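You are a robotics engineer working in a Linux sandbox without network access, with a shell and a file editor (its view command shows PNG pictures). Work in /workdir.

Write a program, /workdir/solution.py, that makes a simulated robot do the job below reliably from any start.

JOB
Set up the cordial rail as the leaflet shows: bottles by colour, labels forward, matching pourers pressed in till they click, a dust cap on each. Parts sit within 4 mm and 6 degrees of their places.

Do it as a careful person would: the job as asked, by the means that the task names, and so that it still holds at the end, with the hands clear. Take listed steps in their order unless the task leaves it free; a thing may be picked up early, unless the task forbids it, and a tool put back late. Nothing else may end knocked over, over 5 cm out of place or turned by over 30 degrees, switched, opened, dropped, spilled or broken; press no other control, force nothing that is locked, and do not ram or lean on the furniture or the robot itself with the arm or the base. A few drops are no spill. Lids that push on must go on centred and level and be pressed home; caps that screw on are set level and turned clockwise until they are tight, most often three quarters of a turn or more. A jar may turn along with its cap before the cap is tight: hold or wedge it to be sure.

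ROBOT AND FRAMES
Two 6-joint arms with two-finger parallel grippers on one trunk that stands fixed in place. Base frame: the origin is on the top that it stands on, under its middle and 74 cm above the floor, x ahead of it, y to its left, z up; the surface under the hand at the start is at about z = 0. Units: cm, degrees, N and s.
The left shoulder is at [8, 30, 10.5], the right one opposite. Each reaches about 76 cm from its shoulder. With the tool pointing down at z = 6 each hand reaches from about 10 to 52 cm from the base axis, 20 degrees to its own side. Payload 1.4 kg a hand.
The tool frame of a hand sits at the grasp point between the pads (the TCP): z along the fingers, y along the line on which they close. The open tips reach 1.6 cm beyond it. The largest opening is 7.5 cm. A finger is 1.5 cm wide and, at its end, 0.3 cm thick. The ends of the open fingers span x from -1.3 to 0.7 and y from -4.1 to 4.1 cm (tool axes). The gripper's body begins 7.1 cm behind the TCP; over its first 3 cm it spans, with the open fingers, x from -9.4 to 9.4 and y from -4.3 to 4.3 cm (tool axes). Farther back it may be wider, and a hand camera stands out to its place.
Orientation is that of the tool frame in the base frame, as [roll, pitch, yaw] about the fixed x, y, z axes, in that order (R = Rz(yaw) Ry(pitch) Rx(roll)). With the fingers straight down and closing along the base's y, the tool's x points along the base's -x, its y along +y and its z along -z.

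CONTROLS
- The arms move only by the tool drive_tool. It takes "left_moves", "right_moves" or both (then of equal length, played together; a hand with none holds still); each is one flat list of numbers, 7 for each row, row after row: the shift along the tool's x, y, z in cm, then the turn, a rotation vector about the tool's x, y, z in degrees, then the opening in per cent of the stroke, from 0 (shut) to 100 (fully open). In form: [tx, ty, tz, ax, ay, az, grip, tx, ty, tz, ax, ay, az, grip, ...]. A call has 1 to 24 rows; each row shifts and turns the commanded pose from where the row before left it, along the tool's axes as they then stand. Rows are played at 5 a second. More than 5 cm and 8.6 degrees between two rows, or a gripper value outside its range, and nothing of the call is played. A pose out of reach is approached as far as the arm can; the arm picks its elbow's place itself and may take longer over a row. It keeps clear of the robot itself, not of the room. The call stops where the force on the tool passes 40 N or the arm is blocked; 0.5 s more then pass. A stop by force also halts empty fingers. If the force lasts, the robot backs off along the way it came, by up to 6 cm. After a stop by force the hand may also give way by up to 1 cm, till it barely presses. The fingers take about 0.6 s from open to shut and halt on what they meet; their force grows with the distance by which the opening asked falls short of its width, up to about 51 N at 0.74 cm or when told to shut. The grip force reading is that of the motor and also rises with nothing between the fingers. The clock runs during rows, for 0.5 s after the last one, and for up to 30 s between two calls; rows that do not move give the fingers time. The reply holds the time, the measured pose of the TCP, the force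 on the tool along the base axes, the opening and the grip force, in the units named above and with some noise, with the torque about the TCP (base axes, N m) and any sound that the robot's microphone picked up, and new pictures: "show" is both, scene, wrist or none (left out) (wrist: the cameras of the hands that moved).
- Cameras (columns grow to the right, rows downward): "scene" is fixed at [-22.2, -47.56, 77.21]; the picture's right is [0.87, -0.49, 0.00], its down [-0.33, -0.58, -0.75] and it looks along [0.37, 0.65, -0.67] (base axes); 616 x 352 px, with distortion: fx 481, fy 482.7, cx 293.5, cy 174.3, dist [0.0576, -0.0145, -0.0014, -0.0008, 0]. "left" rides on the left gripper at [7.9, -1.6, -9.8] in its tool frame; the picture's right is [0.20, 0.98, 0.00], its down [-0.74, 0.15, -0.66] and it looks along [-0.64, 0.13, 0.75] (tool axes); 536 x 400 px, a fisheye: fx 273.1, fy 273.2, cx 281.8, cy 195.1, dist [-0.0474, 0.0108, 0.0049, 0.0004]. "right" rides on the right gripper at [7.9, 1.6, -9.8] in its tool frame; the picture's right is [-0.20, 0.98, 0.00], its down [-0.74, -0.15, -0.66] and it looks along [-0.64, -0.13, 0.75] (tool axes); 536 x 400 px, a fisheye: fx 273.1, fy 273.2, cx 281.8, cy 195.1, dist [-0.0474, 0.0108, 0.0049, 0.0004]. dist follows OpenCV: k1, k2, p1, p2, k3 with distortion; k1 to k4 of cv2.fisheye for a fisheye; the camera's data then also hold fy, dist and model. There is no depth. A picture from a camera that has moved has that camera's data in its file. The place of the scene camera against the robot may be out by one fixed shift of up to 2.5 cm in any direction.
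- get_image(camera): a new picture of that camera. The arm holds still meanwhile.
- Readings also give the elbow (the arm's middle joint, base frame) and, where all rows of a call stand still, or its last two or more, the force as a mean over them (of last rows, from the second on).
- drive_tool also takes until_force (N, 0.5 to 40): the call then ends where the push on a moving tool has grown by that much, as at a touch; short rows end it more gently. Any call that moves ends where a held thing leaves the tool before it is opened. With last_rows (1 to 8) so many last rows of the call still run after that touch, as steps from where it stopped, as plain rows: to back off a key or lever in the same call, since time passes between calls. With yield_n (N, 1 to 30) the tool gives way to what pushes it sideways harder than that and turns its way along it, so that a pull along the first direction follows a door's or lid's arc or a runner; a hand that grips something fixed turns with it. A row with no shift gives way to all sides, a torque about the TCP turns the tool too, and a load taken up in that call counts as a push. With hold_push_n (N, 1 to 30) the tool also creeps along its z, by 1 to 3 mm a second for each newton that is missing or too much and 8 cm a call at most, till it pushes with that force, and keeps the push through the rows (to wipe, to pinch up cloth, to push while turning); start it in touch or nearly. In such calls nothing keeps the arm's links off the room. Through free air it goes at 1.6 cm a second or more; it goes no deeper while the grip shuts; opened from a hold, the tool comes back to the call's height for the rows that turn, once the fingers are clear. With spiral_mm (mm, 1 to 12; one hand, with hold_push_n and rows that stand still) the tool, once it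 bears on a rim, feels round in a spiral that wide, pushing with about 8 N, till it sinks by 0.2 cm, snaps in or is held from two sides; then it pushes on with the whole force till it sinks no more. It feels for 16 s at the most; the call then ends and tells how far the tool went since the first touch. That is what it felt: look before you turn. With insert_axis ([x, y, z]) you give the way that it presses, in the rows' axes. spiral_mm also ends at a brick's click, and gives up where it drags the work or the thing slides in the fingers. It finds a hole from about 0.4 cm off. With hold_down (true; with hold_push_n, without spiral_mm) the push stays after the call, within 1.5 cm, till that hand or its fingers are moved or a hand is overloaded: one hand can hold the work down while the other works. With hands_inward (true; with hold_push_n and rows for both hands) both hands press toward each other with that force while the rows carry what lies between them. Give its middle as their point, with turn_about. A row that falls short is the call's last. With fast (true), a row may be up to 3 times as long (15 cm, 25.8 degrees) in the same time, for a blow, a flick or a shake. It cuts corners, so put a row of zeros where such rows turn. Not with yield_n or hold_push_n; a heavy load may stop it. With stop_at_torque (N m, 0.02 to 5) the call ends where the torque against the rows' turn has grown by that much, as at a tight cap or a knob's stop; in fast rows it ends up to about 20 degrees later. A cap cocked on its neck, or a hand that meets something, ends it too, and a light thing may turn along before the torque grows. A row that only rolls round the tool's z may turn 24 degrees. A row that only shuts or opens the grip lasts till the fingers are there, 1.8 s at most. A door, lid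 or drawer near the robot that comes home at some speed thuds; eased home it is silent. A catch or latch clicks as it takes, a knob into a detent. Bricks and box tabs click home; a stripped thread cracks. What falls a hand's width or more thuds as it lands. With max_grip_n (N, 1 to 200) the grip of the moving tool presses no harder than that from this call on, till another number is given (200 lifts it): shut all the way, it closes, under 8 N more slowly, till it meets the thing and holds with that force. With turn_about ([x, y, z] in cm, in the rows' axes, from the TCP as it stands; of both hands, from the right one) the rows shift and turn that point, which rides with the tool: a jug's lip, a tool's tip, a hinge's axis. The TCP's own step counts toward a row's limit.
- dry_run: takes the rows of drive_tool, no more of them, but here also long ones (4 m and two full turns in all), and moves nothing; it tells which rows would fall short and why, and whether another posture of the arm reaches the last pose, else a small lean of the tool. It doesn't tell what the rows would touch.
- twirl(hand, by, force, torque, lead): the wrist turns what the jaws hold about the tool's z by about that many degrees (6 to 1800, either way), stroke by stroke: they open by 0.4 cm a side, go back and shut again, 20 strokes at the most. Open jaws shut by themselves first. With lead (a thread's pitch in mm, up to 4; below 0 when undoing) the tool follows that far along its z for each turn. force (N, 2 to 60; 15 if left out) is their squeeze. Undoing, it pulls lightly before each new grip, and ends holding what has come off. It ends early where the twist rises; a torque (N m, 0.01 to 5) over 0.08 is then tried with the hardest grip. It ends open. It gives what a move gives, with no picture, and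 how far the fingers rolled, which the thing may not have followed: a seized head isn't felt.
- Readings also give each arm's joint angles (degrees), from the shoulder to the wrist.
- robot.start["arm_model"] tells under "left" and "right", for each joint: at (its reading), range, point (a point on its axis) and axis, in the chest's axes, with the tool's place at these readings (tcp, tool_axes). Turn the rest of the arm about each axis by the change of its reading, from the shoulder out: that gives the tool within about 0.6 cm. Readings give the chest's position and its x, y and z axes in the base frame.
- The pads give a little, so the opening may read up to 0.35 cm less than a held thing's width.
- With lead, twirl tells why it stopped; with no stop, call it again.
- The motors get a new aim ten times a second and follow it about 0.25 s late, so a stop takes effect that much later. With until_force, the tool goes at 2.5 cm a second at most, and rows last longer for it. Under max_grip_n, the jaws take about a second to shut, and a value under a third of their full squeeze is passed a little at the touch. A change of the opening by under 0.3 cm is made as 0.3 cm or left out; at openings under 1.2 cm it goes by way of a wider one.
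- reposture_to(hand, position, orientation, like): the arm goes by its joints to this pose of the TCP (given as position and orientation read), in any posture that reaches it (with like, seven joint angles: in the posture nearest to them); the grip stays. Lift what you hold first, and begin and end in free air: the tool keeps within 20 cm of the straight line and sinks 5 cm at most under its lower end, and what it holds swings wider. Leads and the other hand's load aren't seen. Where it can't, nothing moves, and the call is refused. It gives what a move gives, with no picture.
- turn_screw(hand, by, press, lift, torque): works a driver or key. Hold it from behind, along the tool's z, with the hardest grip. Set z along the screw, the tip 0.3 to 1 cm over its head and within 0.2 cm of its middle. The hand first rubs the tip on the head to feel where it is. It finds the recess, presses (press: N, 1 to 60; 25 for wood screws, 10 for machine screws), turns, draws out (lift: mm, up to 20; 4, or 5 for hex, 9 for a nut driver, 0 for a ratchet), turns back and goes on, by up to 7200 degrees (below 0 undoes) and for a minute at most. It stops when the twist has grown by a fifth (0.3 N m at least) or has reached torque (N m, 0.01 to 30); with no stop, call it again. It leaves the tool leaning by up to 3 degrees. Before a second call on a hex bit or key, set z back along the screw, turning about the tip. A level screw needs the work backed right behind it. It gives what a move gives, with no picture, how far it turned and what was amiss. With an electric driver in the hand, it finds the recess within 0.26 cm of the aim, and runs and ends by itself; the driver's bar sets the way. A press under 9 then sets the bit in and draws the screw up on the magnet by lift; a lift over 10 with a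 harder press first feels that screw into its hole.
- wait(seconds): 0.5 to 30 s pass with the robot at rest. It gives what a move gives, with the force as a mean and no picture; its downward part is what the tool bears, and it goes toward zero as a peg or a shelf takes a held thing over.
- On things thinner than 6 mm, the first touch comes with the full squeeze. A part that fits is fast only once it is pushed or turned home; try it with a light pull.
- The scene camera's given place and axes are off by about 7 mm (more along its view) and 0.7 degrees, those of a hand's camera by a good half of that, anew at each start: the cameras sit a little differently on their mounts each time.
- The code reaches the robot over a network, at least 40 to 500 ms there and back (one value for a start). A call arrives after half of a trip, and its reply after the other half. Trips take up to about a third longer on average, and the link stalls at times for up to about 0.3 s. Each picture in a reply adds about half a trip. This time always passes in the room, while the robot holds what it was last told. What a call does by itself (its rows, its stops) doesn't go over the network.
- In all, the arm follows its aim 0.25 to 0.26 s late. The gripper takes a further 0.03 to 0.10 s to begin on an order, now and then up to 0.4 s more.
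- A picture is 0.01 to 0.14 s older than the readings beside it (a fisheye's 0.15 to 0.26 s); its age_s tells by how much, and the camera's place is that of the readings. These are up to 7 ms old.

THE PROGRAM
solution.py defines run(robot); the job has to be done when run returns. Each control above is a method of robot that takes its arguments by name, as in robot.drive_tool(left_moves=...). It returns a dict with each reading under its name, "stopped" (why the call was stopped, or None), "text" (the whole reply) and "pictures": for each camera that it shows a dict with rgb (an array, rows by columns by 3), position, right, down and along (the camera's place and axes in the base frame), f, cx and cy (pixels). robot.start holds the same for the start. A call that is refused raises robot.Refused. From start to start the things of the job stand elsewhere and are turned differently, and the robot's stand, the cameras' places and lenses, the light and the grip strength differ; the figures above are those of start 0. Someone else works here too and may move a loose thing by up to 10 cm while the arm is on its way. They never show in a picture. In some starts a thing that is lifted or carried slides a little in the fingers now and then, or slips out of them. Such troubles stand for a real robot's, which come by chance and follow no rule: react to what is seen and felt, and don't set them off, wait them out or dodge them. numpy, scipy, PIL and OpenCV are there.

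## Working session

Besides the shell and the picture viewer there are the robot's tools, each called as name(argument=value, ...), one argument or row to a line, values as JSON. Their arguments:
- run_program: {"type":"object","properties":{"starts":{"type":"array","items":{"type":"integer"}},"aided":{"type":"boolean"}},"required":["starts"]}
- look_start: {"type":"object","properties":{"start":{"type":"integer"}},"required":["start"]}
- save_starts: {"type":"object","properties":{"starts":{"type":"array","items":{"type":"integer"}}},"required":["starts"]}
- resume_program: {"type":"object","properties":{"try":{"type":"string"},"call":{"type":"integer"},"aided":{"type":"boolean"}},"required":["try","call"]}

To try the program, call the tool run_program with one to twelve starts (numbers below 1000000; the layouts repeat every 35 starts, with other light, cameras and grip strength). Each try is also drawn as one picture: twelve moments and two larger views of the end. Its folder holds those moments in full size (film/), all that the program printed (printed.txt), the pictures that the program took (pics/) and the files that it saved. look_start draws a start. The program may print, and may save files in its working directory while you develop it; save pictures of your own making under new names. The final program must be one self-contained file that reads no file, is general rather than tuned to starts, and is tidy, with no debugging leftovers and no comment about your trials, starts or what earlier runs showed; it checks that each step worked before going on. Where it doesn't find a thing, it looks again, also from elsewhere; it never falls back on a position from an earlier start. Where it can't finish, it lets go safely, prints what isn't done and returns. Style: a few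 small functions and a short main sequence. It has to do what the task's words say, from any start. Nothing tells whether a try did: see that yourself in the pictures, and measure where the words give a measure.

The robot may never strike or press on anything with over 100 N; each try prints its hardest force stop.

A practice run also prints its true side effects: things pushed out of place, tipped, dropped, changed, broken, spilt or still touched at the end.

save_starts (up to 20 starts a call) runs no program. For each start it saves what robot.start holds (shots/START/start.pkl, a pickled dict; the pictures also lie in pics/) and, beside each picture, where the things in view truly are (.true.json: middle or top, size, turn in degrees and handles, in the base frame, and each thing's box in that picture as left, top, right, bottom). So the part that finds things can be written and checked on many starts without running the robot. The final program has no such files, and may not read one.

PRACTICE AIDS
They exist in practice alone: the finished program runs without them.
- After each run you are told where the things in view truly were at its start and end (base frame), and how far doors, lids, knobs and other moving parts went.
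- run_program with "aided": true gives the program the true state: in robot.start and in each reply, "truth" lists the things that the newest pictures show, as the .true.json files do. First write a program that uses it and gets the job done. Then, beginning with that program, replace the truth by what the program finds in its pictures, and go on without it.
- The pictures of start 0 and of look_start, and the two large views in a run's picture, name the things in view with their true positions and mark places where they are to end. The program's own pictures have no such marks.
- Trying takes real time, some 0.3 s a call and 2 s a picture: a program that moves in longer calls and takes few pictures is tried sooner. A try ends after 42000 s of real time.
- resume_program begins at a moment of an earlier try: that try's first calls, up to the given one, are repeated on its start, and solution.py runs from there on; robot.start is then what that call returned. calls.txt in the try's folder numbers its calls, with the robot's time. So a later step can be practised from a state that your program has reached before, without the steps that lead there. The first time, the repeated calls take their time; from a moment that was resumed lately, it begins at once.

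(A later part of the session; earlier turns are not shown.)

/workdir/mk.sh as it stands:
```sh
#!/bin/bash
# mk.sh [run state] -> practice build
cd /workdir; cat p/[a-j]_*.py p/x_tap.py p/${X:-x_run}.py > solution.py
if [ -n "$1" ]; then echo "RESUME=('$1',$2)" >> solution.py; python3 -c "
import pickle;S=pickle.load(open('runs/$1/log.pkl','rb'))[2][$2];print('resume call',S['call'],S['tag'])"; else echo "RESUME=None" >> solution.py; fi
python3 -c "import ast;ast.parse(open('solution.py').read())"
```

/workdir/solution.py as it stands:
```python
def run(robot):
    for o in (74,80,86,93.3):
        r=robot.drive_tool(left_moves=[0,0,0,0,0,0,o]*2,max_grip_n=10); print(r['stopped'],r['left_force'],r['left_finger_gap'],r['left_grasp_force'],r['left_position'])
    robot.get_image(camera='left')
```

```bash
cd /workdir && cat p/e_find.py p/c_view.py
```

```text
# ---------------------------------------------------------------- finding things

CELL, TABLE_HALF = 0.4, (42, 59)
FLAT, LYING = np.array([1.5, 1.5, 0.15, 0.01, 0.01, 5]), np.array([1.5, 1.5, 0.2, 4, 4, 15])


class Plan:
    """What the pictures show on level planes over a part of the table."""

    def __init__(self, views, middle=(32.0, 0.0), reach=(60, 88)):
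        self.views, self.layers = views, {}
        self.cells = np.stack(np.meshgrid(*(np.arange(m - r, m + r, CELL) for m, r in zip(middle, reach)), [0.0], indexing="ij"), -1)[:, :, 0]

    def layer(self, z):
        if z not in self.layers:
            self.layers[z] = evidence(self.views, self.cells + z * UP).astype(np.float32)
        return self.layers[z]

    def match(self, pattern, yaw):
        """How well a pattern suits each cell; it lists weights, tints and sets of points at one height."""
        score = 0
        for weight, tint, points in pattern:
            cells = np.round(apply(turn(Z, yaw), points)[:, :2] / CELL).astype(int)
            size = np.abs(cells).max()
            kernel = np.zeros((2 * size + 1,) * 2, np.float32)
            np.add.at(kernel, tuple(cells.T + size), weight / len(cells))
            score = score + cv2.filter2D(self.layer(points[0][Z])[..., tint], -1, kernel)
        return score

    def places(self, pattern, count, yaws=(0,)):
        """The poses on the table that suit a pattern best."""
        scores = np.array([self.match(pattern, yaw) for yaw in yaws])
        best = scores.max(0)
        peaks = np.argwhere((best == cv2.dilate(best, np.ones((7, 7)))) & (best > 0.08))
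        peaks = sorted(map(tuple, peaks), key=lambda cell: -best[cell])[:count]
        return [shift(*self.cells[cell]) @ turn(Z, yaws[scores[(slice(None), *cell)].argmax()]) for cell in peaks]


def patch(xs, ys, z):
    return np.stack(grid(xs, ys, [z]), -1)


def nearest_views(views, point, solids=(), count=5):
    """The pictures that show a point from nearest, the nearest last."""
    showing = [view for view in views if view.sees(point, solids)]
    return sorted(showing, key=lambda view: -norm(view.eye - point))[-count:]


def find_fixture(plan, kind, pattern, yaws, slides=(0,)):
    """The thing at the likeliest place for its pattern where its edges show too, slid along its y to suit them best."""
    for pose in plan.places(pattern, 3, yaws):
        views, things = nearest_views(plan.views, pose[:3, 3], count=7), [Thing(kind, pose @ shift(y=y)) for y in slides]
        if views and max(shares := [fit(thing, views, FLAT, frame=thing.pose).mean() for thing in things]) > 0.3:
            return things[np.argmax(shares)]
    raise Setback(f"the {kind} was not found")


def find_rail(plan):
    """The rail, with its x pointing away from the robot."""
    along = np.arange(-15.5, 16, 0.5)
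    pattern = [(1, METAL, patch(np.arange(-2.5, 3, 0.5), along, 3.5)), (-0.7, METAL, patch((-5, -4.2, 4.2, 5), along, 3.5)),
               (-0.3, METAL, patch(np.arange(-3, 3.1, 0.5), (-20, -19, 19, 20), 3.5))]
    rail = find_fixture(plan, "rail", pattern, np.arange(-90, 90, 2), range(-3, 4))
    shown = evidence(plan.views, apply(rail.pose @ TAGS, patch((-0.5, 0, 0.5), (-1, 0, 1), 0))).mean(1)
    rail.tags = max(permutations(range(len(COLOURS))), key=lambda order: shown[range(len(TAGS)), order].sum())
    return rail


def find_holder(plan):
    """The holder, with its x pointing from the plate to the block."""
    holes, around = (np.vstack([ring(radius, 3.0) + (x, y, 0) for x, y in HOLES]) for radius in (0.5, 2.2))
    pattern = [(-1.5, LIGHT, holes), (1.5, LIGHT, around), (0.3, WOOD, around),
               (0.3, WOOD, patch(np.arange(-10.0, -2), np.arange(-5.0, 6), 0.9)), (-0.6, WOOD, patch(np.arange(-11.0, 12), (-8, 8), 0.9))]
    return find_fixture(plan, "holder", pattern, np.arange(0, 360, 4))


def spots(views, pairs):
    """The points in space where matching sight lines meet."""
    first, second = (np.array([view.pose for view in views])[pairs[:, k].astype(int)] for k in (0, 1))
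    a, b = np.einsum("nij,nj->ni", first[:, :3, :3], pairs[:, 2:5]), np.einsum("nij,nj->ni", second[:, :3, :3], pairs[:, 5:])
    apart, normal = second[:, :3, 3] - first[:, :3, 3], np.cross(a, b)
    depth = (np.cross(apart, b) * normal).sum(1) / ((normal ** 2).sum(1) + 1e-9)
    sure = (depth > 5) & (norm(normal, axis=1) > 0.15) & (np.abs((apart * unit(normal)).sum(1)) < 0.2)
    return (first[:, :3, 3] + depth[:, None] * a)[sure]


def find_leaflet(rail, points):
    """The middle of the leaflet's front edge: its print lies on a plane that leans back, somewhere behind the rail."""
    points = points[(points[:, Z] > 1) & (points[:, Z] < 27) & (norm(apply(inv(rail.pose), points)[:, :2] - (22, 0), axis=1) < 40)]
    back, yaw = grid(np.arange(6, 30, 0.4), np.arange(-24, 25))
    poses = rail.pose @ shift(back) @ turn(Z, yaw)
    local = apply(inv(poses), points[::len(points) // 600 + 1])
    on_face = np.abs(local[..., X] - 0.6 * local[..., Z]) < 0.7
    best = on_face.sum(1).argmax()
    note("leaflet", None, None, on_face[best].sum())
    if on_face[best].sum() < 15:
        raise Setback("the leaflet was not found")
    return Thing("leaflet", poses[best] @ shift(y=np.percentile(local[best, on_face[best], Y], (1, 99)).mean()))


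def robot_solids():
    mast = [rod((0, 0, 0), (0, 0, 5), 4.8), rod((0, 0, 0), (0, 0, 13), 3.8), rod((0.5, 0, 11), (-15.8, 0, 56), 3)]
    return mast + [solid for x, y, _ in BASES.values()
                   for solid in (Solid(shift(x, y, 0.3), (3.8, 10.2, 0.6)), rod((x, y, 0), (x, y, 14), 4.5))]


def likeness(thing, views, solids):
    """How well the pictures show a thing's tints, its own colour above all, just inside its outline and not outside."""
    scores = []
    for view in views:
        points, ways, tint = outline(thing, view.eye)
        places = apply(thing.pose, points)
        outward = unit(np.cross(ways @ thing.pose[:3, :3].T, view.eye - places))
        inside, outside = (sample(tints(view), view.pixels(places + step * outward))[np.arange(len(tint)), tint % CORDIAL] / 255 for step in (-0.35, 0.4))
        scores.append(np.c_[inside * (1 - outside), tint % CORDIAL == thing.colour][view.sees(places, solids) & (tint != LIGHT)])
    scores, own = np.vstack(scores).T
    return min(scores.sum() / (len(scores) + 15), 2 * scores @ own / (own.sum() + 15))


def guesses(plan, kind, colour):
    """Poses in which a thing of this kind may be resting."""
    def blob(z, inner, outer, weight=1.0):
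        return [(weight, colour, ring(inner, z)), (-weight, colour, ring(outer, z))]

    def rod_at(z, xs, half, tint):
        return [(1, tint, patch(xs, (-half / 2, 0, half / 2), z)), (-1, tint, patch(xs, (-half - 0.8, half + 0.8), z))]

    if kind == "bottle":
        lying = blob(2.6, 0.5, 2.8) + rod_at(2.6, (-13.5, -13, -12.5, -5.2, -4.7, -4.2), 2.6, colour)
        return (plan.places(blob(3.5, 1, 4) + blob(9.5, 1, 4) + blob(14.4, 0.6, 3), 4)
                + [pose @ shift(-14.6, 0, 2.6) @ turn(Y, 90) for pose in plan.places(lying, 4, np.arange(0, 360, 5))])
    if kind == "pourer":
        lying = blob(1.5, 0.4, 2.4, 2) + rod_at(1.5, (-2, -1.6, -1.2), 0.8, DARK)
        return ([pose @ shift(z=1.0) for pose in plan.places(blob(3.5, 0.9, 2.4), 2)]
                + [pose @ turn(Z, yaw) @ shift(-2.5, 0, 1.45) @ turn(Y, 90)
                   for pose in plan.places(lying, 3, np.arange(0, 360, 10)) for yaw in (-25, 0, 25, 90, 155, 180, 205, 270)])
    lying = rod_at(0.9, np.arange(-2.0, 2.1, 0.4), 0.9, DARK) + [(-0.4, DARK, patch((-3.6, 3.6), (0,), 0.9))]
    return (plan.places(blob(1.5, 0.3, 1.8) + blob(3.0, 0.3, 1.8) + blob(4.7, 0.3, 1.8), 12)
            + [pose @ shift(-2.6, 0, 0.9) @ turn(Y, 90) for pose in plan.places(lying, 8, np.arange(0, 180, 10))])


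def rested(thing, fixtures):
    """The thing, raised onto the holder if it is over it."""
    x, y, _ = apply(inv(fixtures["holder"].pose), thing.middle)[0]
    if abs(x) < 11 and abs(y) < 6 and not (thing.kind == "pourer" and thing.upright):
        thing.pose = shift(z=BLOCK_HEIGHT if x > -0.5 else PLATE_HEIGHT) @ thing.pose
    return thing


def on_table(rail, point, margin=0.0):
    return (np.abs(apply(inv(rail.pose), point)[0, :2]) + margin < TABLE_HALF).all()


def overlaps(thing, solids):
    axis = apply(thing.pose, np.outer(np.linspace(0.3, 0.8, 4) * thing.length, UP))
    return any(np.sort(solid.distance(axis))[1] < (0.4 if thing.kind == "cap" else 0) for solid in solids)


def find_things(plan, kind, colour, count, fixtures, solids, hints=()):
    """Up to so many things of a kind and colour that stand clear of the known solids, the surest first."""
    rated = []
    for thing in [rested(Thing(kind, pose, colour), fixtures) for pose in guesses(plan, kind, colour)] + list(hints):
        views = nearest_views(plan.views, thing.middle, solids, 6)
        if views and on_table(fixtures["rail"], thing.middle, 0 if kind == "cap" else -7):
            shares = locate(thing, views, FLAT if thing.upright else LYING, solids, trust=0.005)
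            rated.append((likeness(thing, views, solids) * (0.5 + shares.mean()), thing))
    found = []
    for score, thing in sorted(rated, key=lambda pair: -pair[0]):
        if score > 0.2 and not overlaps(thing, solids + [solid for other in found for solid in other.solids()]):
            found.append(thing)
    return found[:count]


def find_open_end(cap, views, solids):
    """Turns a lying cap end for end if its chamfered top suits the pictures from square across it better that way."""
    both = cap.pose, cap.pose @ shift(z=cap.length) @ turn(X, 180)
    weights = [ramp(abs(unit(view.eye - cap.middle) @ cap.pose[:3, Z]), 0.45, 0.25) + 0.01 for view in views]
    shares = [[fit(replace(cap, pose=pose), [view], LYING, solids)[0] for view in views] for pose in both]
    note("ends", cap, views[-1], np.subtract(*shares), np.array(weights))
    cap.pose = both[np.argmax(np.dot(shares, weights))]


def gone(thing, view, solids):
    """Whether a picture has a clear sight of where a thing's colour should be, and does not show it there."""
    heights = [z for z, _ in LOOKS[thing.kind][0][1]]
    points = apply(thing.pose, np.mean(heights) * UP) + np.array(list(product((-0.9, 0, 0.9), repeat=3)))
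    return (norm(thing.middle - view.eye) < 40 and view.sees(points + 0.1 * UP, solids).all()
            and sample(tints(view), view.pixels(points))[:, thing.colour].max() < 50)


# ---------------------------------------------------------------- pictures and self-calibration

FINGERTIPS = np.array([(0.48, -3.96, 1.6), (0.48, 3.96, 1.6)])
FINGER = np.array([(0.4, 0, 1.6), (0.4, 0.25, 1.6), (-0.55, 0, 1.6), (-2.9, 0, -1.5), (-9, 0.3, -6.6),
                   (0.9, 0.3, -7), (0.8, 2.5, -4.7), (0.9, 2.6, -7)])
SPREADS = np.array([0.35, 0.35, 0.35, 3, 2, 2] + [0.4] * 3 + [0.3] * 3 + [3] * 3)
PLAY = np.array([0.18, 0.15, 0.08, 0.12, 0.18, 0.2])


def sample(image, pixels):
    """Values of an image at pixels; zero outside it."""
    flat = np.nan_to_num(pixels, nan=-9).reshape(-1, 2).astype(np.float32)
    rows = np.pad(flat, ((0, 256 - len(flat) % 256), (0, 0))).reshape(-1, 256, 2)
    values = cv2.remap(image, rows, None, cv2.INTER_LINEAR).reshape(-1, *image.shape[2:])
    return values[:len(flat)].reshape(pixels.shape[:-1] + image.shape[2:]).astype(np.float32)


def hand_pixels(lens, hand, gap):
    """Marks the pixels that a hand covers, given its pose in the camera's frame."""
    mask = np.zeros(lens["rgb"].shape[:2], np.uint8)
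    parts = [(FINGER + (0, gap / 2, 0)) * (1, side, 1) for side in (-1, 1)]
    for corners in parts + [np.array(list(product((-9.4, 0.5), (-5, 5), (-6.3, -14))))]:
        points = np.vstack([np.linspace(a, b, 5) for a, b in combinations(corners, 2)])
        cv2.fillConvexPoly(mask, cv2.convexHull(project(lens, apply(hand, points)).round().astype(np.int32)), 1)
    return cv2.dilate(mask, np.ones((7, 7), np.uint8))


def open_pixels(arm, gap):
    """Marks the pixels of a hand's camera that neither the hand nor the rim of the lens covers."""
    own = hand_pixels(arm.lens, inv(arm.mount), gap)
    return cv2.circle(0 * own, (round(arm.lens["cx"]), round(arm.lens["cy"])), round(1.02 * arm.lens["f"]), 1, -1) & ~own


class View:
    """A picture of a hand's camera and the posture that it was taken in."""

    def __init__(self, arm, rgb):
        self.arm, self.rgb, self.bent, self.gap = arm, rgb, arm.bent, arm.gap
        self.number, self.features, self.exact = arm.bench.looks, None, False
        self.place(np.zeros(6))

    def place(self, play):
        self.play = play
        self.tool = links(self.arm.base, self.bent + self.arm.offsets + play)[-1]
        self.pose = self.tool @ self.arm.mount
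        self.eye = self.pose[:3, 3]
        self.open = open_pixels(self.arm, self.gap)

    def pixels(self, points):
        return project(self.arm.lens, (points - self.eye) @ self.pose[:3, :3])

    def sees(self, points, solids=(), pixels=None):
        seen = sample(self.open, self.pixels(points) if pixels is None else pixels) > 0
        for solid in solids:
            seen &= ~solid.hides(points, self.eye)
        return seen


def find_fingertips(views):
    """The pixels of the two open fingertips: the ends of what stays dark in all pictures of one hand."""
    warmth = np.sort([view.rgb @ np.float32([1.2, 0, -0.5]) for view in views], 0)[-5:].mean(0)
    fine = cv2.resize(warmth[110:260, 150:410].clip(0, 255).astype(np.uint8), None, fx=4, fy=4, interpolation=cv2.INTER_CUBIC)
    tips = []
    for left in (0, 520):
        half = fine[:, left:left + 520]
        _, dark = cv2.threshold(half, 0, 1, cv2.THRESH_BINARY_INV | cv2.THRESH_OTSU)
        _, labels, stats, _ = cv2.connectedComponentsWithStats(dark)
        rows, columns = np.nonzero(labels == 1 + stats[1:, cv2.CC_STAT_AREA].argmax())
        end = rows < rows.min() + 6
        tips.append((150 + (left + columns[end].mean() - 1.5) / 4, 110 + (rows[end].mean() - 5) / 4))
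    return np.array(tips)


def features(view):
    if view.features is None:
        sift = cv2.SIFT_create(contrastThreshold=0.02, enable_precise_upscale=True)
        spots, marks = sift.detectAndCompute(cv2.cvtColor(view.rgb, cv2.COLOR_RGB2GRAY), cv2.erode(view.open, np.ones((9, 9))))
        marks = np.zeros((0, 128), np.float32) if marks is None else unit(np.sqrt(marks))
        view.features = sight_lines(view.arm.lens, np.reshape([spot.pt for spot in spots], (-1, 2))), marks
    return view.features


def matches(views):
    """Rows of two pictures' numbers and the sight lines on which they see the same spot."""
    rows = []
    for i, j in combinations(range(len(views)), 2):
        (lines_i, marks_i), (lines_j, marks_j) = features(views[i]), features(views[j])
        if min(len(marks_i), len(marks_j)) < 10:
            continue
        unlike = 1 - marks_i @ marks_j.T
        partner, nearest = unlike.argmin(1), np.partition(unlike, 1, 1)
        sure = (nearest[:, 0] < 0.5 * nearest[:, 1]) & (unlike.argmin(0)[partner] == np.arange(len(partner)))
        pairs = np.c_[lines_i, lines_j[partner]][sure & (norm(lines_i - lines_j[partner], axis=1) > 0.01)]
        if len(pairs) >= 10:
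            rows.append(np.c_[np.tile((i, j), (len(pairs), 1)), pairs][::len(pairs) // 60 + 1])
    return np.vstack(rows)


def slopes(function, values):
    """The value of a function and its derivatives by the last axis of its argument."""
    value = function(values)
    return value, np.stack([(function(values + step) - value) / 1e-4 for step in np.eye(values.shape[-1]) * 1e-4], -1)


def camera_poses(views, errors):
    """Where the cameras stood, given joint offsets, mount errors and a base shift for each picture."""
    bases = np.array([BASES[view.arm.name] for view in views]) + errors[:, 12:]
    tools = links(bases.T, np.array([view.bent for view in views]) + errors[:, :6])[-1]
    return tools @ np.array([MOUNTS[view.arm.name] for view in views]) @ nudge(errors[:, 6:12])


def sight_misses(views, pairs, errors):
    """By how many pixels matching sight lines miss each other; errors are given for each picture as first and as second."""
    first, second = (camera_poses(views, part)[pairs[:, k].astype(int)] for k, part in enumerate(np.hsplit(errors, 2)))
    a, b = np.einsum("nij,nj->ni", first[:, :3, :3], pairs[:, 2:5]), np.einsum("nij,nj->ni", second[:, :3, :3], pairs[:, 5:])
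    apart = first[:, :3, 3] - second[:, :3, 3]
    across_a, across_b = np.cross(apart, a), np.cross(apart, b)
    return views[0].arm.lens["f"] * (across_a * b).sum(1) / np.sqrt((across_a ** 2 + across_b ** 2).sum(1) + 1e-3)


def doubts(arm, errors):
    """How badly errors suit their usual sizes, the fingertips' pixels and the first readings, which are right."""
    tips = project(arm.lens, apply(inv(MOUNTS[arm.name] @ nudge(errors[6:12])), FINGERTIPS)) - arm.tip_pixels
    first = links(BASES[arm.name] + errors[12:], arm.first_bent + errors[:6])[-1][:3, 3] - arm.first_position
    return np.r_[errors / SPREADS, tips.ravel() / 0.8, first / 0.25]


def calibrate(arms, views, pairs=None):
    """Fits the errors of the arms, and the play of their joints in each picture, so that matching sight lines meet."""
    pairs, owners = matches(views) if pairs is None else pairs, np.array([arms.index(view.arm) for view in views])
    count = len(arms) * len(SPREADS)
    spread = sparse.hstack([sparse.kron(np.eye(len(arms))[owners], np.eye(len(SPREADS))),
                            sparse.kron(np.eye(len(views)), np.eye(len(SPREADS), 6))]).tocsr()
    columns = (pairs[:, :2, None].astype(int) * len(SPREADS) + np.arange(len(SPREADS))).ravel()
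    rows = np.repeat(np.arange(len(pairs)), 2 * len(SPREADS))
    values, play = np.r_[np.ravel([arm.errors for arm in arms]), np.zeros(6 * len(views))], np.tile(PLAY, len(views))
    for tolerance in (30, 15, 8, 5, 3, 2, 1.5, 1, 1, 1):
        miss, slope = slopes(lambda errors: sight_misses(views, pairs, errors), np.tile((spread @ values).reshape(len(views), -1), 2))
        slope = sparse.csr_matrix((slope.ravel(), (rows, columns)), (len(pairs), spread.shape[0])) @ spread
        doubt, steep = zip(*(slopes(partial(doubts, arm), arm.errors) for arm in arms), (values[count:] / play, np.diag(1 / play)))
        steep, weighed = sparse.block_diag(steep), slope.T.multiply((tolerance / (tolerance ** 2 + miss ** 2)) ** 2)
        values -= np.linalg.solve((weighed @ slope + steep.T @ steep).toarray(), weighed @ miss + steep.T @ np.concatenate(doubt))
        for arm, errors in zip(arms, np.split(values[:count], len(arms))):
            arm.set_errors(errors.copy())
    for view, play in zip(views, values[count:].reshape(-1, 6)):
        view.place(play)
    return miss
```

```bash
cd /workdir && ./mk.sh && df -h /workdir | tail -1 && du -sh runs
```

```text
/dev/vda        252G  9.6G   72G  12% /
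7.7G	runs
```

run_program(
  starts=[335,336,337,338,339,340,341,342,418],
  aided=true,
)

```text
start 335: the program ran to its end; ended at 3067 s after 1591 calls; force stops 0; side effects: none; picture: runs/043_start335/film.png
truly, at the start (base frame, cm): cherry cordial bottle middle [36.6, 52.8, 8.3], turned 128.0 degrees; black dust cap middle [25.7, -3.1, 2.6], turned 179.0 degrees; lemon cordial bottle middle [31.7, 36.4, 8.3], turned -109.0 degrees; black dust cap middle [26.0, -28.1, 2.6], turned 94.0 degrees; mint cordial bottle middle [27.5, 52.0, 8.3], turned -168.0 degrees; black dust cap middle [28.6, 1.2, 2.6], turned -178.0 degrees; violet cordial bottle middle [45.4, 26.3, 8.3], turned 101.0 degrees; black dust cap middle [25.5, -19.0, 3.4], turned -90.0 degrees; red pourer middle [36.5, -13.0, 4.8], turned -90.0 degrees; yellow pourer middle [49.3, -16.6, 1.5], turned 178.0 degrees; green pourer middle [34.3, -24.0, 1.5], turned 140.0 degrees; purple pourer middle [43.3, -28.4, 1.5], turned -46.0 degrees; pourer holder middle [34.0, -16.0, 1.5], turned -90.0 degrees; leaflet middle [61.5, 15.3, 13.3], turned -86.0 degrees
truly, at the end (base frame, cm): cherry cordial bottle middle [36.1, 27.5, 8.8], turned -91.0 degrees; black dust cap middle [35.9, 10.8, 20.8], turned 152.0 degrees; lemon cordial bottle middle [36.2, 19.3, 8.8], turned -89.0 degrees; black dust cap middle [36.0, 19.4, 20.8], turned 146.0 degrees; mint cordial bottle middle [36.0, 10.7, 8.8], turned -90.0 degrees; black dust cap middle [35.9, 2.3, 20.8], turned -174.0 degrees; violet cordial bottle middle [36.0, 2.3, 8.8], turned -90.0 degrees; black dust cap middle [36.0, 27.4, 20.8], turned -36.0 degrees; red pourer middle [36.1, 27.5, 18.8], turned -63.0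 degrees; yellow pourer middle [36.2, 19.3, 18.8], turned -159.0 degrees; green pourer middle [36.0, 10.7, 18.8], turned -178.0 degrees; purple pourer middle [36.0, 2.3, 18.8], turned -137.0 degrees
the yellow pourer cannot be set down as it is held | The rail is set up.

start 336: the program ran to its end; ended at 3628 s after 1671 calls; force stops 0; side effects: none; picture: runs/043_start336/film.png
truly, at the start (base frame, cm): cherry cordial bottle middle [68.0, 40.9, 8.3], turned 38.0 degrees; black dust cap middle [19.0, -5.7, 3.4], turned -88.0 degrees; lemon cordial bottle middle [49.7, 42.5, 8.3], turned 72.0 degrees; black dust cap middle [11.5, -13.2, 2.6], turned 5.0 degrees; mint cordial bottle middle [66.1, 51.1, 8.3], turned 89.0 degrees; black dust cap middle [18.7, 1.6, 3.4], turned 58.0 degrees; violet cordial bottle middle [60.0, 26.4, 8.3], turned 4.0 degrees; black dust cap middle [6.0, 8.1, 2.6], turned -14.0 degrees; red pourer middle [27.8, -2.6, 1.5], turned 120.0 degrees; yellow pourer middle [33.5, -15.1, 1.5], turned 5.0 degrees; green pourer middle [17.0, -14.7, 1.5], turned 125.0 degrees; purple pourer middle [26.9, -21.7, 1.5], turned -13.0 degrees; pourer holder middle [19.8, -7.1, 1.5], turned -135.0 degrees; leaflet middle [67.9, 0.7, 13.3], turned -129.0 degrees
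truly, at the end (base frame, cm): cherry cordial bottle middle [51.9, 22.3, 8.8], turned -134.0 degrees; black dust cap middle [34.4, 4.5, 20.8], turned -59.0 degrees; lemon cordial bottle middle [46.0, 16.3, 8.8], turned -137.0 degrees; black dust cap middle [51.9, 22.3, 20.8], turned 82.0 degrees; mint cordial bottle middle [40.0, 10.4, 8.8], turned -137.0 degrees; black dust cap middle [46.0, 16.3, 20.8], turned 128.0 degrees; violet cordial bottle middle [34.4, 4.5, 8.8], turned -135.0 degrees; black dust cap middle [39.9, 10.5, 20.8], turned 115.0 degrees; red pourer middle [51.9, 22.3, 18.8], turned -100.0 degrees; yellow pourer middle [46.0, 16.3, 18.8], turned -144.0 degrees; green pourer middle [40.0, 10.4, 18.8], turned -104.0 degrees; purple pourer middle [34.4, 4.5, 18.8], turned -139.0 degrees
the yellow pourer cannot be set down as it is held | The rail is set up.

start 337: the program ran to its end; ended at 2937 s after 1276 calls; force stops 0; side effects: none; picture: runs/043_start337/film.png
truly, at the start (base frame, cm): cherry cordial bottle middle [54.4, 23.1, 8.3], turned -36.0 degrees; black dust cap middle [40.4, -39.4, 3.4], turned 96.0 degrees; lemon cordial bottle middle [20.9, 18.3, 8.3], turned -149.0 degrees; black dust cap middle [28.4, -34.4, 2.6], turned 19.0 degrees; mint cordial bottle middle [41.6, 33.5, 8.3], turned 134.0 degrees; black dust cap middle [17.7, -12.4, 2.6], turned -107.0 degrees; violet cordial bottle middle [25.1, 10.3, 8.3], turned -94.0 degrees; black dust cap middle [35.4, -45.3, 3.4], turned -74.0 degrees; red pourer middle [37.7, -26.6, 1.5], turned -170.0 degrees; yellow pourer middle [44.2, -25.0, 1.5], turned 64.0 degrees; green pourer middle [46.0, -42.2, 4.8], turned -74.0 degrees; purple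 pourer middle [51.2, -40.6, 4.8], turned -74.0 degrees; pourer holder middle [42.7, -40.0, 1.5], turned -74.0 degrees; leaflet middle [60.0, -6.2, 13.3], turned -94.0 degrees
truly, at the end (base frame, cm): cherry cordial bottle middle [36.0, 7.6, 8.8], turned -91.0 degrees; black dust cap middle [35.9, -0.7, 20.8], turned 155.0 degrees; black dust cap middle [35.9, -9.1, 20.8], turned 123.0 degrees; mint cordial bottle middle [35.9, -9.1, 8.8], turned -89.0 degrees; black dust cap middle [35.9, 7.7, 20.8], turned -105.0 degrees; violet cordial bottle middle [35.8, -17.7, 8.8], turned -90.0 degrees; black dust cap middle [35.8, -17.7, 20.8], turned 3.0 degrees; red pourer middle [36.0, 7.6, 18.8], turned 122.0 degrees; green pourer middle [35.9, -9.1, 18.8], turned -3.0 degrees; purple pourer middle [35.8, -17.7, 18.8], turned -22.0 degrees
The rail is set up.

start 338: the program ran to its end; ended at 2609 s after 1371 calls; force stops 0; side effects: none; picture: runs/043_start338/film.png
truly, at the start (base frame, cm): cherry cordial bottle middle [28.5, 0.3, 8.3], turned -108.0 degrees; black dust cap middle [45.5, -43.4, 2.6], turned -41.0 degrees; lemon cordial bottle middle [13.2, -15.8, 8.3], turned 80.0 degrees; black dust cap middle [32.3, -57.5, 3.4], turned 50.0 degrees; mint cordial bottle middle [24.1, 8.2, 8.3], turned -84.0 degrees; black dust cap middle [13.3, -38.8, 2.6], turned 136.0 degrees; violet cordial bottle middle [45.8, -13.7, 8.3], turned 77.0 degrees; black dust cap middle [15.0, -64.7, 2.6], turned 168.0 degrees; red pourer middle [36.5, -53.0, 4.8], turned -90.0 degrees; yellow pourer middle [47.2, -53.6, 1.5], turned 72.0 degrees; green pourer middle [36.5, -59.0, 4.8], turned -90.0 degrees; purple pourer middle [38.8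, -69.1, 1.5], turned -5.0 degrees; pourer holder middle [34.0, -56.0, 1.5], turned -90.0 degrees; scrap tray middle [35.0, 71.0, 1.3], turned -90.0 degrees
truly, at the end (base frame, cm): cherry cordial bottle middle [35.9, -12.3, 8.8], turned -90.0 degrees; black dust cap middle [36.2, -29.2, 20.9], turned -70.0 degrees; lemon cordial bottle middle [35.9, -20.9, 8.8], turned -90.0 degrees; black dust cap middle [35.9, -20.9, 20.8], turned 104.0 degrees; mint cordial bottle middle [36.1, -29.2, 8.8], turned -89.0 degrees; black dust cap middle [35.9, -12.2, 20.8], turned -65.0 degrees; violet cordial bottle middle [35.9, -37.6, 8.8], turned -90.0 degrees; black dust cap middle [35.9, -37.6, 20.8], turned -123.0 degrees; red pourer middle [35.9, -12.3, 18.8], turned 3.0 degrees; yellow pourer middle [35.9, -20.9, 18.8], turned -145.0 degrees; green pourer middle [36.1, -29.2, 18.8], turned -32.0 degrees; purple pourer middle [35.9, -37.6, 18.8], turned 153.0 degrees
the yellow pourer is not where it was | The rail is set up.

start 339: the program ran to its end; ended at 3022 s after 1540 calls; force stops 0; side effects: none; picture: runs/043_start339/film.png
truly, at the start (base frame, cm): cherry cordial bottle middle [50.6, 31.1, 8.3], turned 63.0 degrees; black dust cap middle [19.6, -16.3, 3.4], turned -96.0 degrees; lemon cordial bottle middle [19.5, 38.4, 8.3], turned -47.0 degrees; black dust cap middle [19.0, -22.3, 3.4], turned -96.0 degrees; mint cordial bottle middle [29.7, 38.8, 8.3], turned -12.0 degrees; black dust cap middle [13.3, -13.4, 3.4], turned -141.0 degrees; violet cordial bottle middle [47.2, 19.3, 8.3], turned 101.0 degrees; black dust cap middle [14.0, -21.8, 3.4], turned -96.0 degrees; red pourer middle [25.3, -11.6, 1.5], turned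 -24.0 degrees; yellow pourer middle [31.0, -17.4, 4.8], turned -96.0 degrees; green pourer middle [22.2, -27.9, 1.5], turned 5.0 degrees; purple pourer middle [49.9, -27.4, 1.5], turned -36.0 degrees; pourer holder middle [22.8, -19.6, 1.5], turned -96.0 degrees; leaflet middle [61.9, 5.0, 13.3], turned -90.0 degrees
truly, at the end (base frame, cm): cherry cordial bottle middle [36.0, 17.7, 8.8], turned -91.0 degrees; black dust cap middle [36.2, 0.9, 20.8], turned -122.0 degrees; lemon cordial bottle middle [36.2, 9.1, 8.8], turned -91.0 degrees; black dust cap middle [36.1, 9.2, 20.8], turned 12.0 degrees; mint cordial bottle middle [36.2, 1.0, 8.8], turned -92.0 degrees; black dust cap middle [36.0, 17.7, 20.8], turned -52.0 degrees; violet cordial bottle middle [36.0, -7.7, 8.8], turned -90.0 degrees; black dust cap middle [36.0, -7.7, 20.8], turned -44.0 degrees; red pourer middle [36.0, 17.7, 18.8], turned 177.0 degrees; yellow pourer middle [36.2, 9.1, 18.8], turned -34.0 degrees; green pourer middle [36.2, 1.0, 18.8], turned -167.0 degrees; purple pourer middle [36.0, -7.7, 18.8], turned -139.0 degrees
stopped in row 9 (left hand): the held thing left the tool | the cap is not where it was | The rail is set up.

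start 340: the program ran to its end; ended at 2923 s after 1395 calls; force stops 0; side effects: none; picture: runs/043_start340/film.png
truly, at the start (base frame, cm): cherry cordial bottle middle [50.0, 22.2, 8.3], turned 30.0 degrees; black dust cap middle [29.7, -44.7, 3.4], turned 144.0 degrees; lemon cordial bottle middle [21.9, 17.5, 8.3], turned -62.0 degrees; black dust cap middle [15.0, -46.0, 2.6], turned -163.0 degrees; mint cordial bottle middle [38.2, 22.1, 8.3], turned -14.0 degrees; black dust cap middle [26.2, -40.9, 3.4], turned 147.0 degrees; violet cordial bottle middle [44.5, 4.4, 8.3], turned -33.0 degrees; black dust cap middle [20.0, -47.2, 2.6], turned 87.0 degrees; red pourer middle [34.8, -36.9, 1.5], turned 164.0 degrees; yellow pourer middle [47.0, -40.9, 1.4], turned -14.0 degrees; green pourer middle [35.2, -55.4, 1.5], turned -23.0 degrees; purple pourer middle [40.6, -54.8, 1.5], turned 155.0 degrees; pourer holder middle [34.0, -46.0, 1.5], turned -90.0 degrees; leaflet middle [59.8, -8.8, 13.3], turned -91.0 degrees
truly, at the end (base frame, cm): cherry cordial bottle middle [36.2, -2.4, 8.8], turned -91.0 degrees; black dust cap middle [35.9, -19.1, 20.8], turned -178.0 degrees; lemon cordial bottle middle [36.0, -11.0, 8.8], turned -90.0 degrees; black dust cap middle [36.1, -2.5, 20.8], turned 15.0 degrees; mint cordial bottle middle [36.0, -19.1, 8.8], turned -92.0 degrees; black dust cap middle [35.9, -27.7, 20.9], turned -131.0 degrees; violet cordial bottle middle [36.0, -27.7, 8.8], turned -91.0 degrees; black dust cap middle [35.9, -11.0, 20.8], turned -176.0 degrees; red pourer middle [36.2, -2.4, 18.8], turned -110.0 degrees; yellow pourer middle [36.0, -11.0, 18.8], turned -124.0 degrees; green pourer middle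 [36.0, -19.1, 18.8], turned -162.0 degrees; purple pourer middle [36.0, -27.7, 18.8], turned 122.0 degrees
the right hand is held up | The rail is set up.

start 341: the program ran to its end; ended at 2922 s after 1543 calls; force stops 0; side effects: none; picture: runs/043_start341/film.png
truly, at the start (base frame, cm): cherry cordial bottle middle [66.1, 36.3, 8.3], turned -142.0 degrees; black dust cap middle [18.5, 6.8, 3.4], turned 11.0 degrees; lemon cordial bottle middle [50.8, 29.5, 8.3], turned -107.0 degrees; black dust cap middle [15.9, 3.5, 3.4], turned -169.0 degrees; mint cordial bottle middle [46.3, 50.7, 8.3], turned -66.0 degrees; black dust cap middle [12.8, 11.7, 3.4], turned -178.0 degrees; violet cordial bottle middle [70.1, 24.9, 8.3], turned 112.0 degrees; red pourer middle [21.0, 3.1, 4.8], turned -126.0 degrees; yellow pourer middle [26.5, 5.4, 1.5], turned -26.0 degrees; green pourer middle [14.9, -15.4, 1.5], turned 114.0 degrees; purple pourer middle [22.9, -12.3, 1.5], turned -168.0 degrees; leaflet middle [55.7, -14.1, 13.3], turned -134.0 degrees; pourer holder middle [17.2, 2.2, 1.5], turned -126.0 degrees
truly, at the end (base frame, cm): cherry cordial bottle middle [52.0, 22.3, 8.8], turned -135.0 degrees; black dust cap middle [45.9, 16.5, 20.9], turned 82.0 degrees; lemon cordial bottle middle [46.1, 16.5, 8.8], turned -134.0 degrees; black dust cap middle [40.2, 10.5, 20.9], turned -148.0 degrees; mint cordial bottle middle [40.4, 10.4, 8.8], turned -135.0 degrees; black dust cap middle [51.9, 22.4, 20.8], turned -77.0 degrees; violet cordial bottle middle [34.2, 4.7, 8.8], turned -135.0 degrees; black dust cap middle [34.2, 4.7, 20.8], turned 92.0 degrees; red pourer middle [52.0, 22.3, 18.8], turned -65.0 degrees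; yellow pourer middle [46.1, 16.5, 18.8], turned -172.0 degrees; green pourer middle [40.4, 10.4, 18.8], turned -114.0 degrees; purple pourer middle [34.2, 4.7, 18.8], turned 139.0 degrees
a pose is out of reach | the left arm fell short x2 | While freeing the hands: the left arm fell short | The rail is set up.

start 342: the program ran to its end; ended at 3250 s after 1477 calls; force stops 0; side effects: none; picture: runs/043_start342/film.png
truly, at the start (base frame, cm): cherry cordial bottle middle [57.3, 30.9, 8.3], turned -174.0 degrees; black dust cap middle [28.1, -35.6, 3.4], turned -81.0 degrees; lemon cordial bottle middle [18.1, 14.3, 8.3], turned -68.0 degrees; black dust cap middle [29.1, -41.5, 3.4], turned -81.0 degrees; mint cordial bottle middle [29.0, 19.7, 8.3], turned 134.0 degrees; black dust cap middle [26.7, -25.3, 2.6], turned 0.0 degrees; violet cordial bottle middle [42.8, 29.9, 8.3], turned 31.0 degrees; black dust cap middle [24.2, -42.4, 3.4], turned -81.0 degrees; red pourer middle [33.8, -26.4, 1.5], turned -9.0 degrees; yellow pourer middle [43.5, -21.0, 1.5], turned 50.0 degrees; green pourer middle [35.1, -40.6, 4.8], turned -81.0 degrees; purple pourer middle [40.5, -39.6, 4.8], turned -81.0 degrees; pourer holder middle [32.1, -38.0, 1.5], turned -81.0 degrees; leaflet middle [61.2, 1.5, 13.3], turned -82.0 degrees
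truly, at the end (base frame, cm): cherry cordial bottle middle [35.8, 7.6, 8.8], turned -90.0 degrees; black dust cap middle [36.0, -9.3, 20.8], turned 33.0 degrees; lemon cordial bottle middle [35.9, -1.0, 8.8], turned -88.0 degrees; black dust cap middle [36.1, -17.6, 20.8], turned -53.0 degrees; mint cordial bottle middle [36.0, -9.3, 8.8], turned -90.0 degrees; black dust cap middle [35.8, 7.6, 20.8], turned 7.0 degrees; violet cordial bottle middle [36.2, -17.6, 8.8], turned -89.0 degrees; black dust cap middle [35.8, -1.0, 20.8], turned 87.0 degrees; yellow pourer middle [35.9, -1.0, 18.8], turned -141.0 degrees; green pourer middle [36.0, -9.3, 18.8], turned 21.0 degrees; purple pourer middle [36.2, -17.6, 18.8], turned -44.0 degrees
a pose is out of reach | The rail is set up.

start 418: the program ran to its end; ended at 4754 s after 2374 calls; force stops 0; side effects: none; picture: runs/043_start418/film.png
truly, at the start (base frame, cm): cherry cordial bottle middle [17.7, 5.2, 8.3], turned 23.0 degrees; black dust cap middle [5.6, -49.3, 3.4], turned -79.0 degrees; lemon cordial bottle middle [-13.2, -8.0, 8.3], turned -153.0 degrees; black dust cap middle [0.7, -68.6, 2.6], turned -34.0 degrees; mint cordial bottle middle [-3.8, 9.8, 8.3], turned -60.0 degrees; black dust cap middle [-0.3, -49.4, 3.4], turned -73.0 degrees; violet cordial bottle middle [20.9, -4.7, 8.3], turned -156.0 degrees; black dust cap middle [4.0, -55.7, 3.4], turned -2.0 degrees; red pourer middle [11.5, -48.2, 4.8], turned -79.0 degrees; yellow pourer middle [24.4, -49.1, 1.5], turned -180.0 degrees; green pourer middle [12.6, -54.1, 4.8], turned -79.0 degrees; purple pourer middle [18.3, -67.5, 1.5], turned -61.0 degrees; leaflet middle [42.5, -16.1, 13.3], turned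 -91.0 degrees; pourer holder middle [9.6, -51.6, 1.5], turned -79.0 degrees
truly, at the end (base frame, cm): cherry cordial bottle middle [16.2, -12.2, 8.8], turned -89.0 degrees; black dust cap middle [16.0, -20.9, 20.8], turned -13.0 degrees; lemon cordial bottle middle [16.0, -21.0, 8.8], turned -89.0 degrees; black dust cap middle [16.1, -12.2, 20.8], turned 112.0 degrees; mint cordial bottle middle [15.9, -29.4, 8.8], turned -88.0 degrees; black dust cap middle [15.8, -29.4, 20.8], turned 16.0 degrees; violet cordial bottle middle [16.0, -37.4, 8.8], turned -90.0 degrees; black dust cap middle [16.0, -37.3, 20.9], turned -45.0 degrees; red pourer middle [16.2, -12.2, 18.8], turned 1.0 degrees; yellow pourer middle [16.0, -21.0, 18.8], turned 60.0 degrees; green pourer middle [15.9, -29.4, 18.8], turned -173.0 degrees; purple pourer middle [16.0, -37.4, 18.8], turned 19.0 degrees
the purple bottle cannot be looked at x4 | the left hand is held up x2 | the left arm fell short x4 | the cap cannot be set down as it is held | The rail is set up.
```

```bash
cd /workdir && python3 fin.py && python3 -m pyflakes solution.py 2>&1 | head; grep -n "#" solution.py | grep -v "# -----" | cut -c1-170; tail -45 solution.py
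```

```text
1887 lines; longest 154
python3.13: No module named pyflakes
543:CREAM = np.array([1.27, 1.18, 1])  # the table's usual red, green and blue
546:# Along a thing's z, from its lower end: cylinders (start, end, radius) that fill it, and profiles (z, radius) of one tint.
569:    tags: tuple = ()        # the colours of a rail's pockets
570:    since: int = 0          # the first picture that shows it where it is now
574:    place: "Place" = None   # the seat that it was put in
984:# Where the robot will not let a hand come, to keep clear of its own body.
1198:    leans: tuple = range(-130, 131, 10)  # of the tool off the thing's axis, about its own y or x
1203:    skew: float = 0.0                    # of the open fingers about the tool's z; they turn the thing as they shut
1204:    aside: float = 0.0                   # of the open fingers along the tool's y; they centre the thing as they shut
1205:    brush: float = 0.0                   # how much nearer than usual they may come to other things
1227:# How far above its seat a thing starts to bind, and how hard it is pressed home.
1282:            next_to_none = np.convolve(np.isinf(cost).all(1), (1, 0, 1))[1:-1, None]  # a thing may settle at another lean
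1646:TROUBLES = (Setback, ValueError, IndexError)  # the latter two arise where pictures give nothing to measure

def undone(bench):
    """The parts that are not as the leaflet shows."""
    done = [(thing.base.colour, thing.kind) for thing in bench.things if thing.done]
    return [f"the {kind} of the {name} cordial" for (colour, name), kind in product(enumerate(COLOURS), BULK) if (colour, kind) not in done]


def clear_hands(bench):
    for arm in sorted(bench.arms, key=lambda arm: not arm.held):
        if arm.held:
            put(arm)
        park(arm)


def attempt(step, bench, *arguments):
    """Takes a step; if it meets with a setback, the hands are freed for the next."""
    try:
        step(bench, *arguments)
    except TROUBLES as setback:
        print(f"Setback: {setback}")
        bench.busy.mishaps.append(bench.busy.tool)
        for arms in [*permutations((bench.busy, bench.busy.other))] * 3:
            try:
                for arm in arms:
                    recover(arm)
                return
            except TROUBLES as further:
                print(f"While freeing the hands: {further}")


def run(robot):
    bench = Bench(robot)
    for aside in (0, -12, -24):
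        if not bench.fixtures:
            attempt(take_stock, bench, aside)
    for _ in range(MOST_STEPS):
        if not (task := bench.fixtures and next_places(bench)):
            break
        kind, places = task
        attempt(advance, bench, kind, places)
        review(bench, places)
        if not next_places(bench):
            review(bench, places_for(bench, "bottle"))
    attempt(clear_hands, bench)
    print("Not done: " + ", ".join(undone(bench)) if undone(bench) else "The rail is set up.")
```

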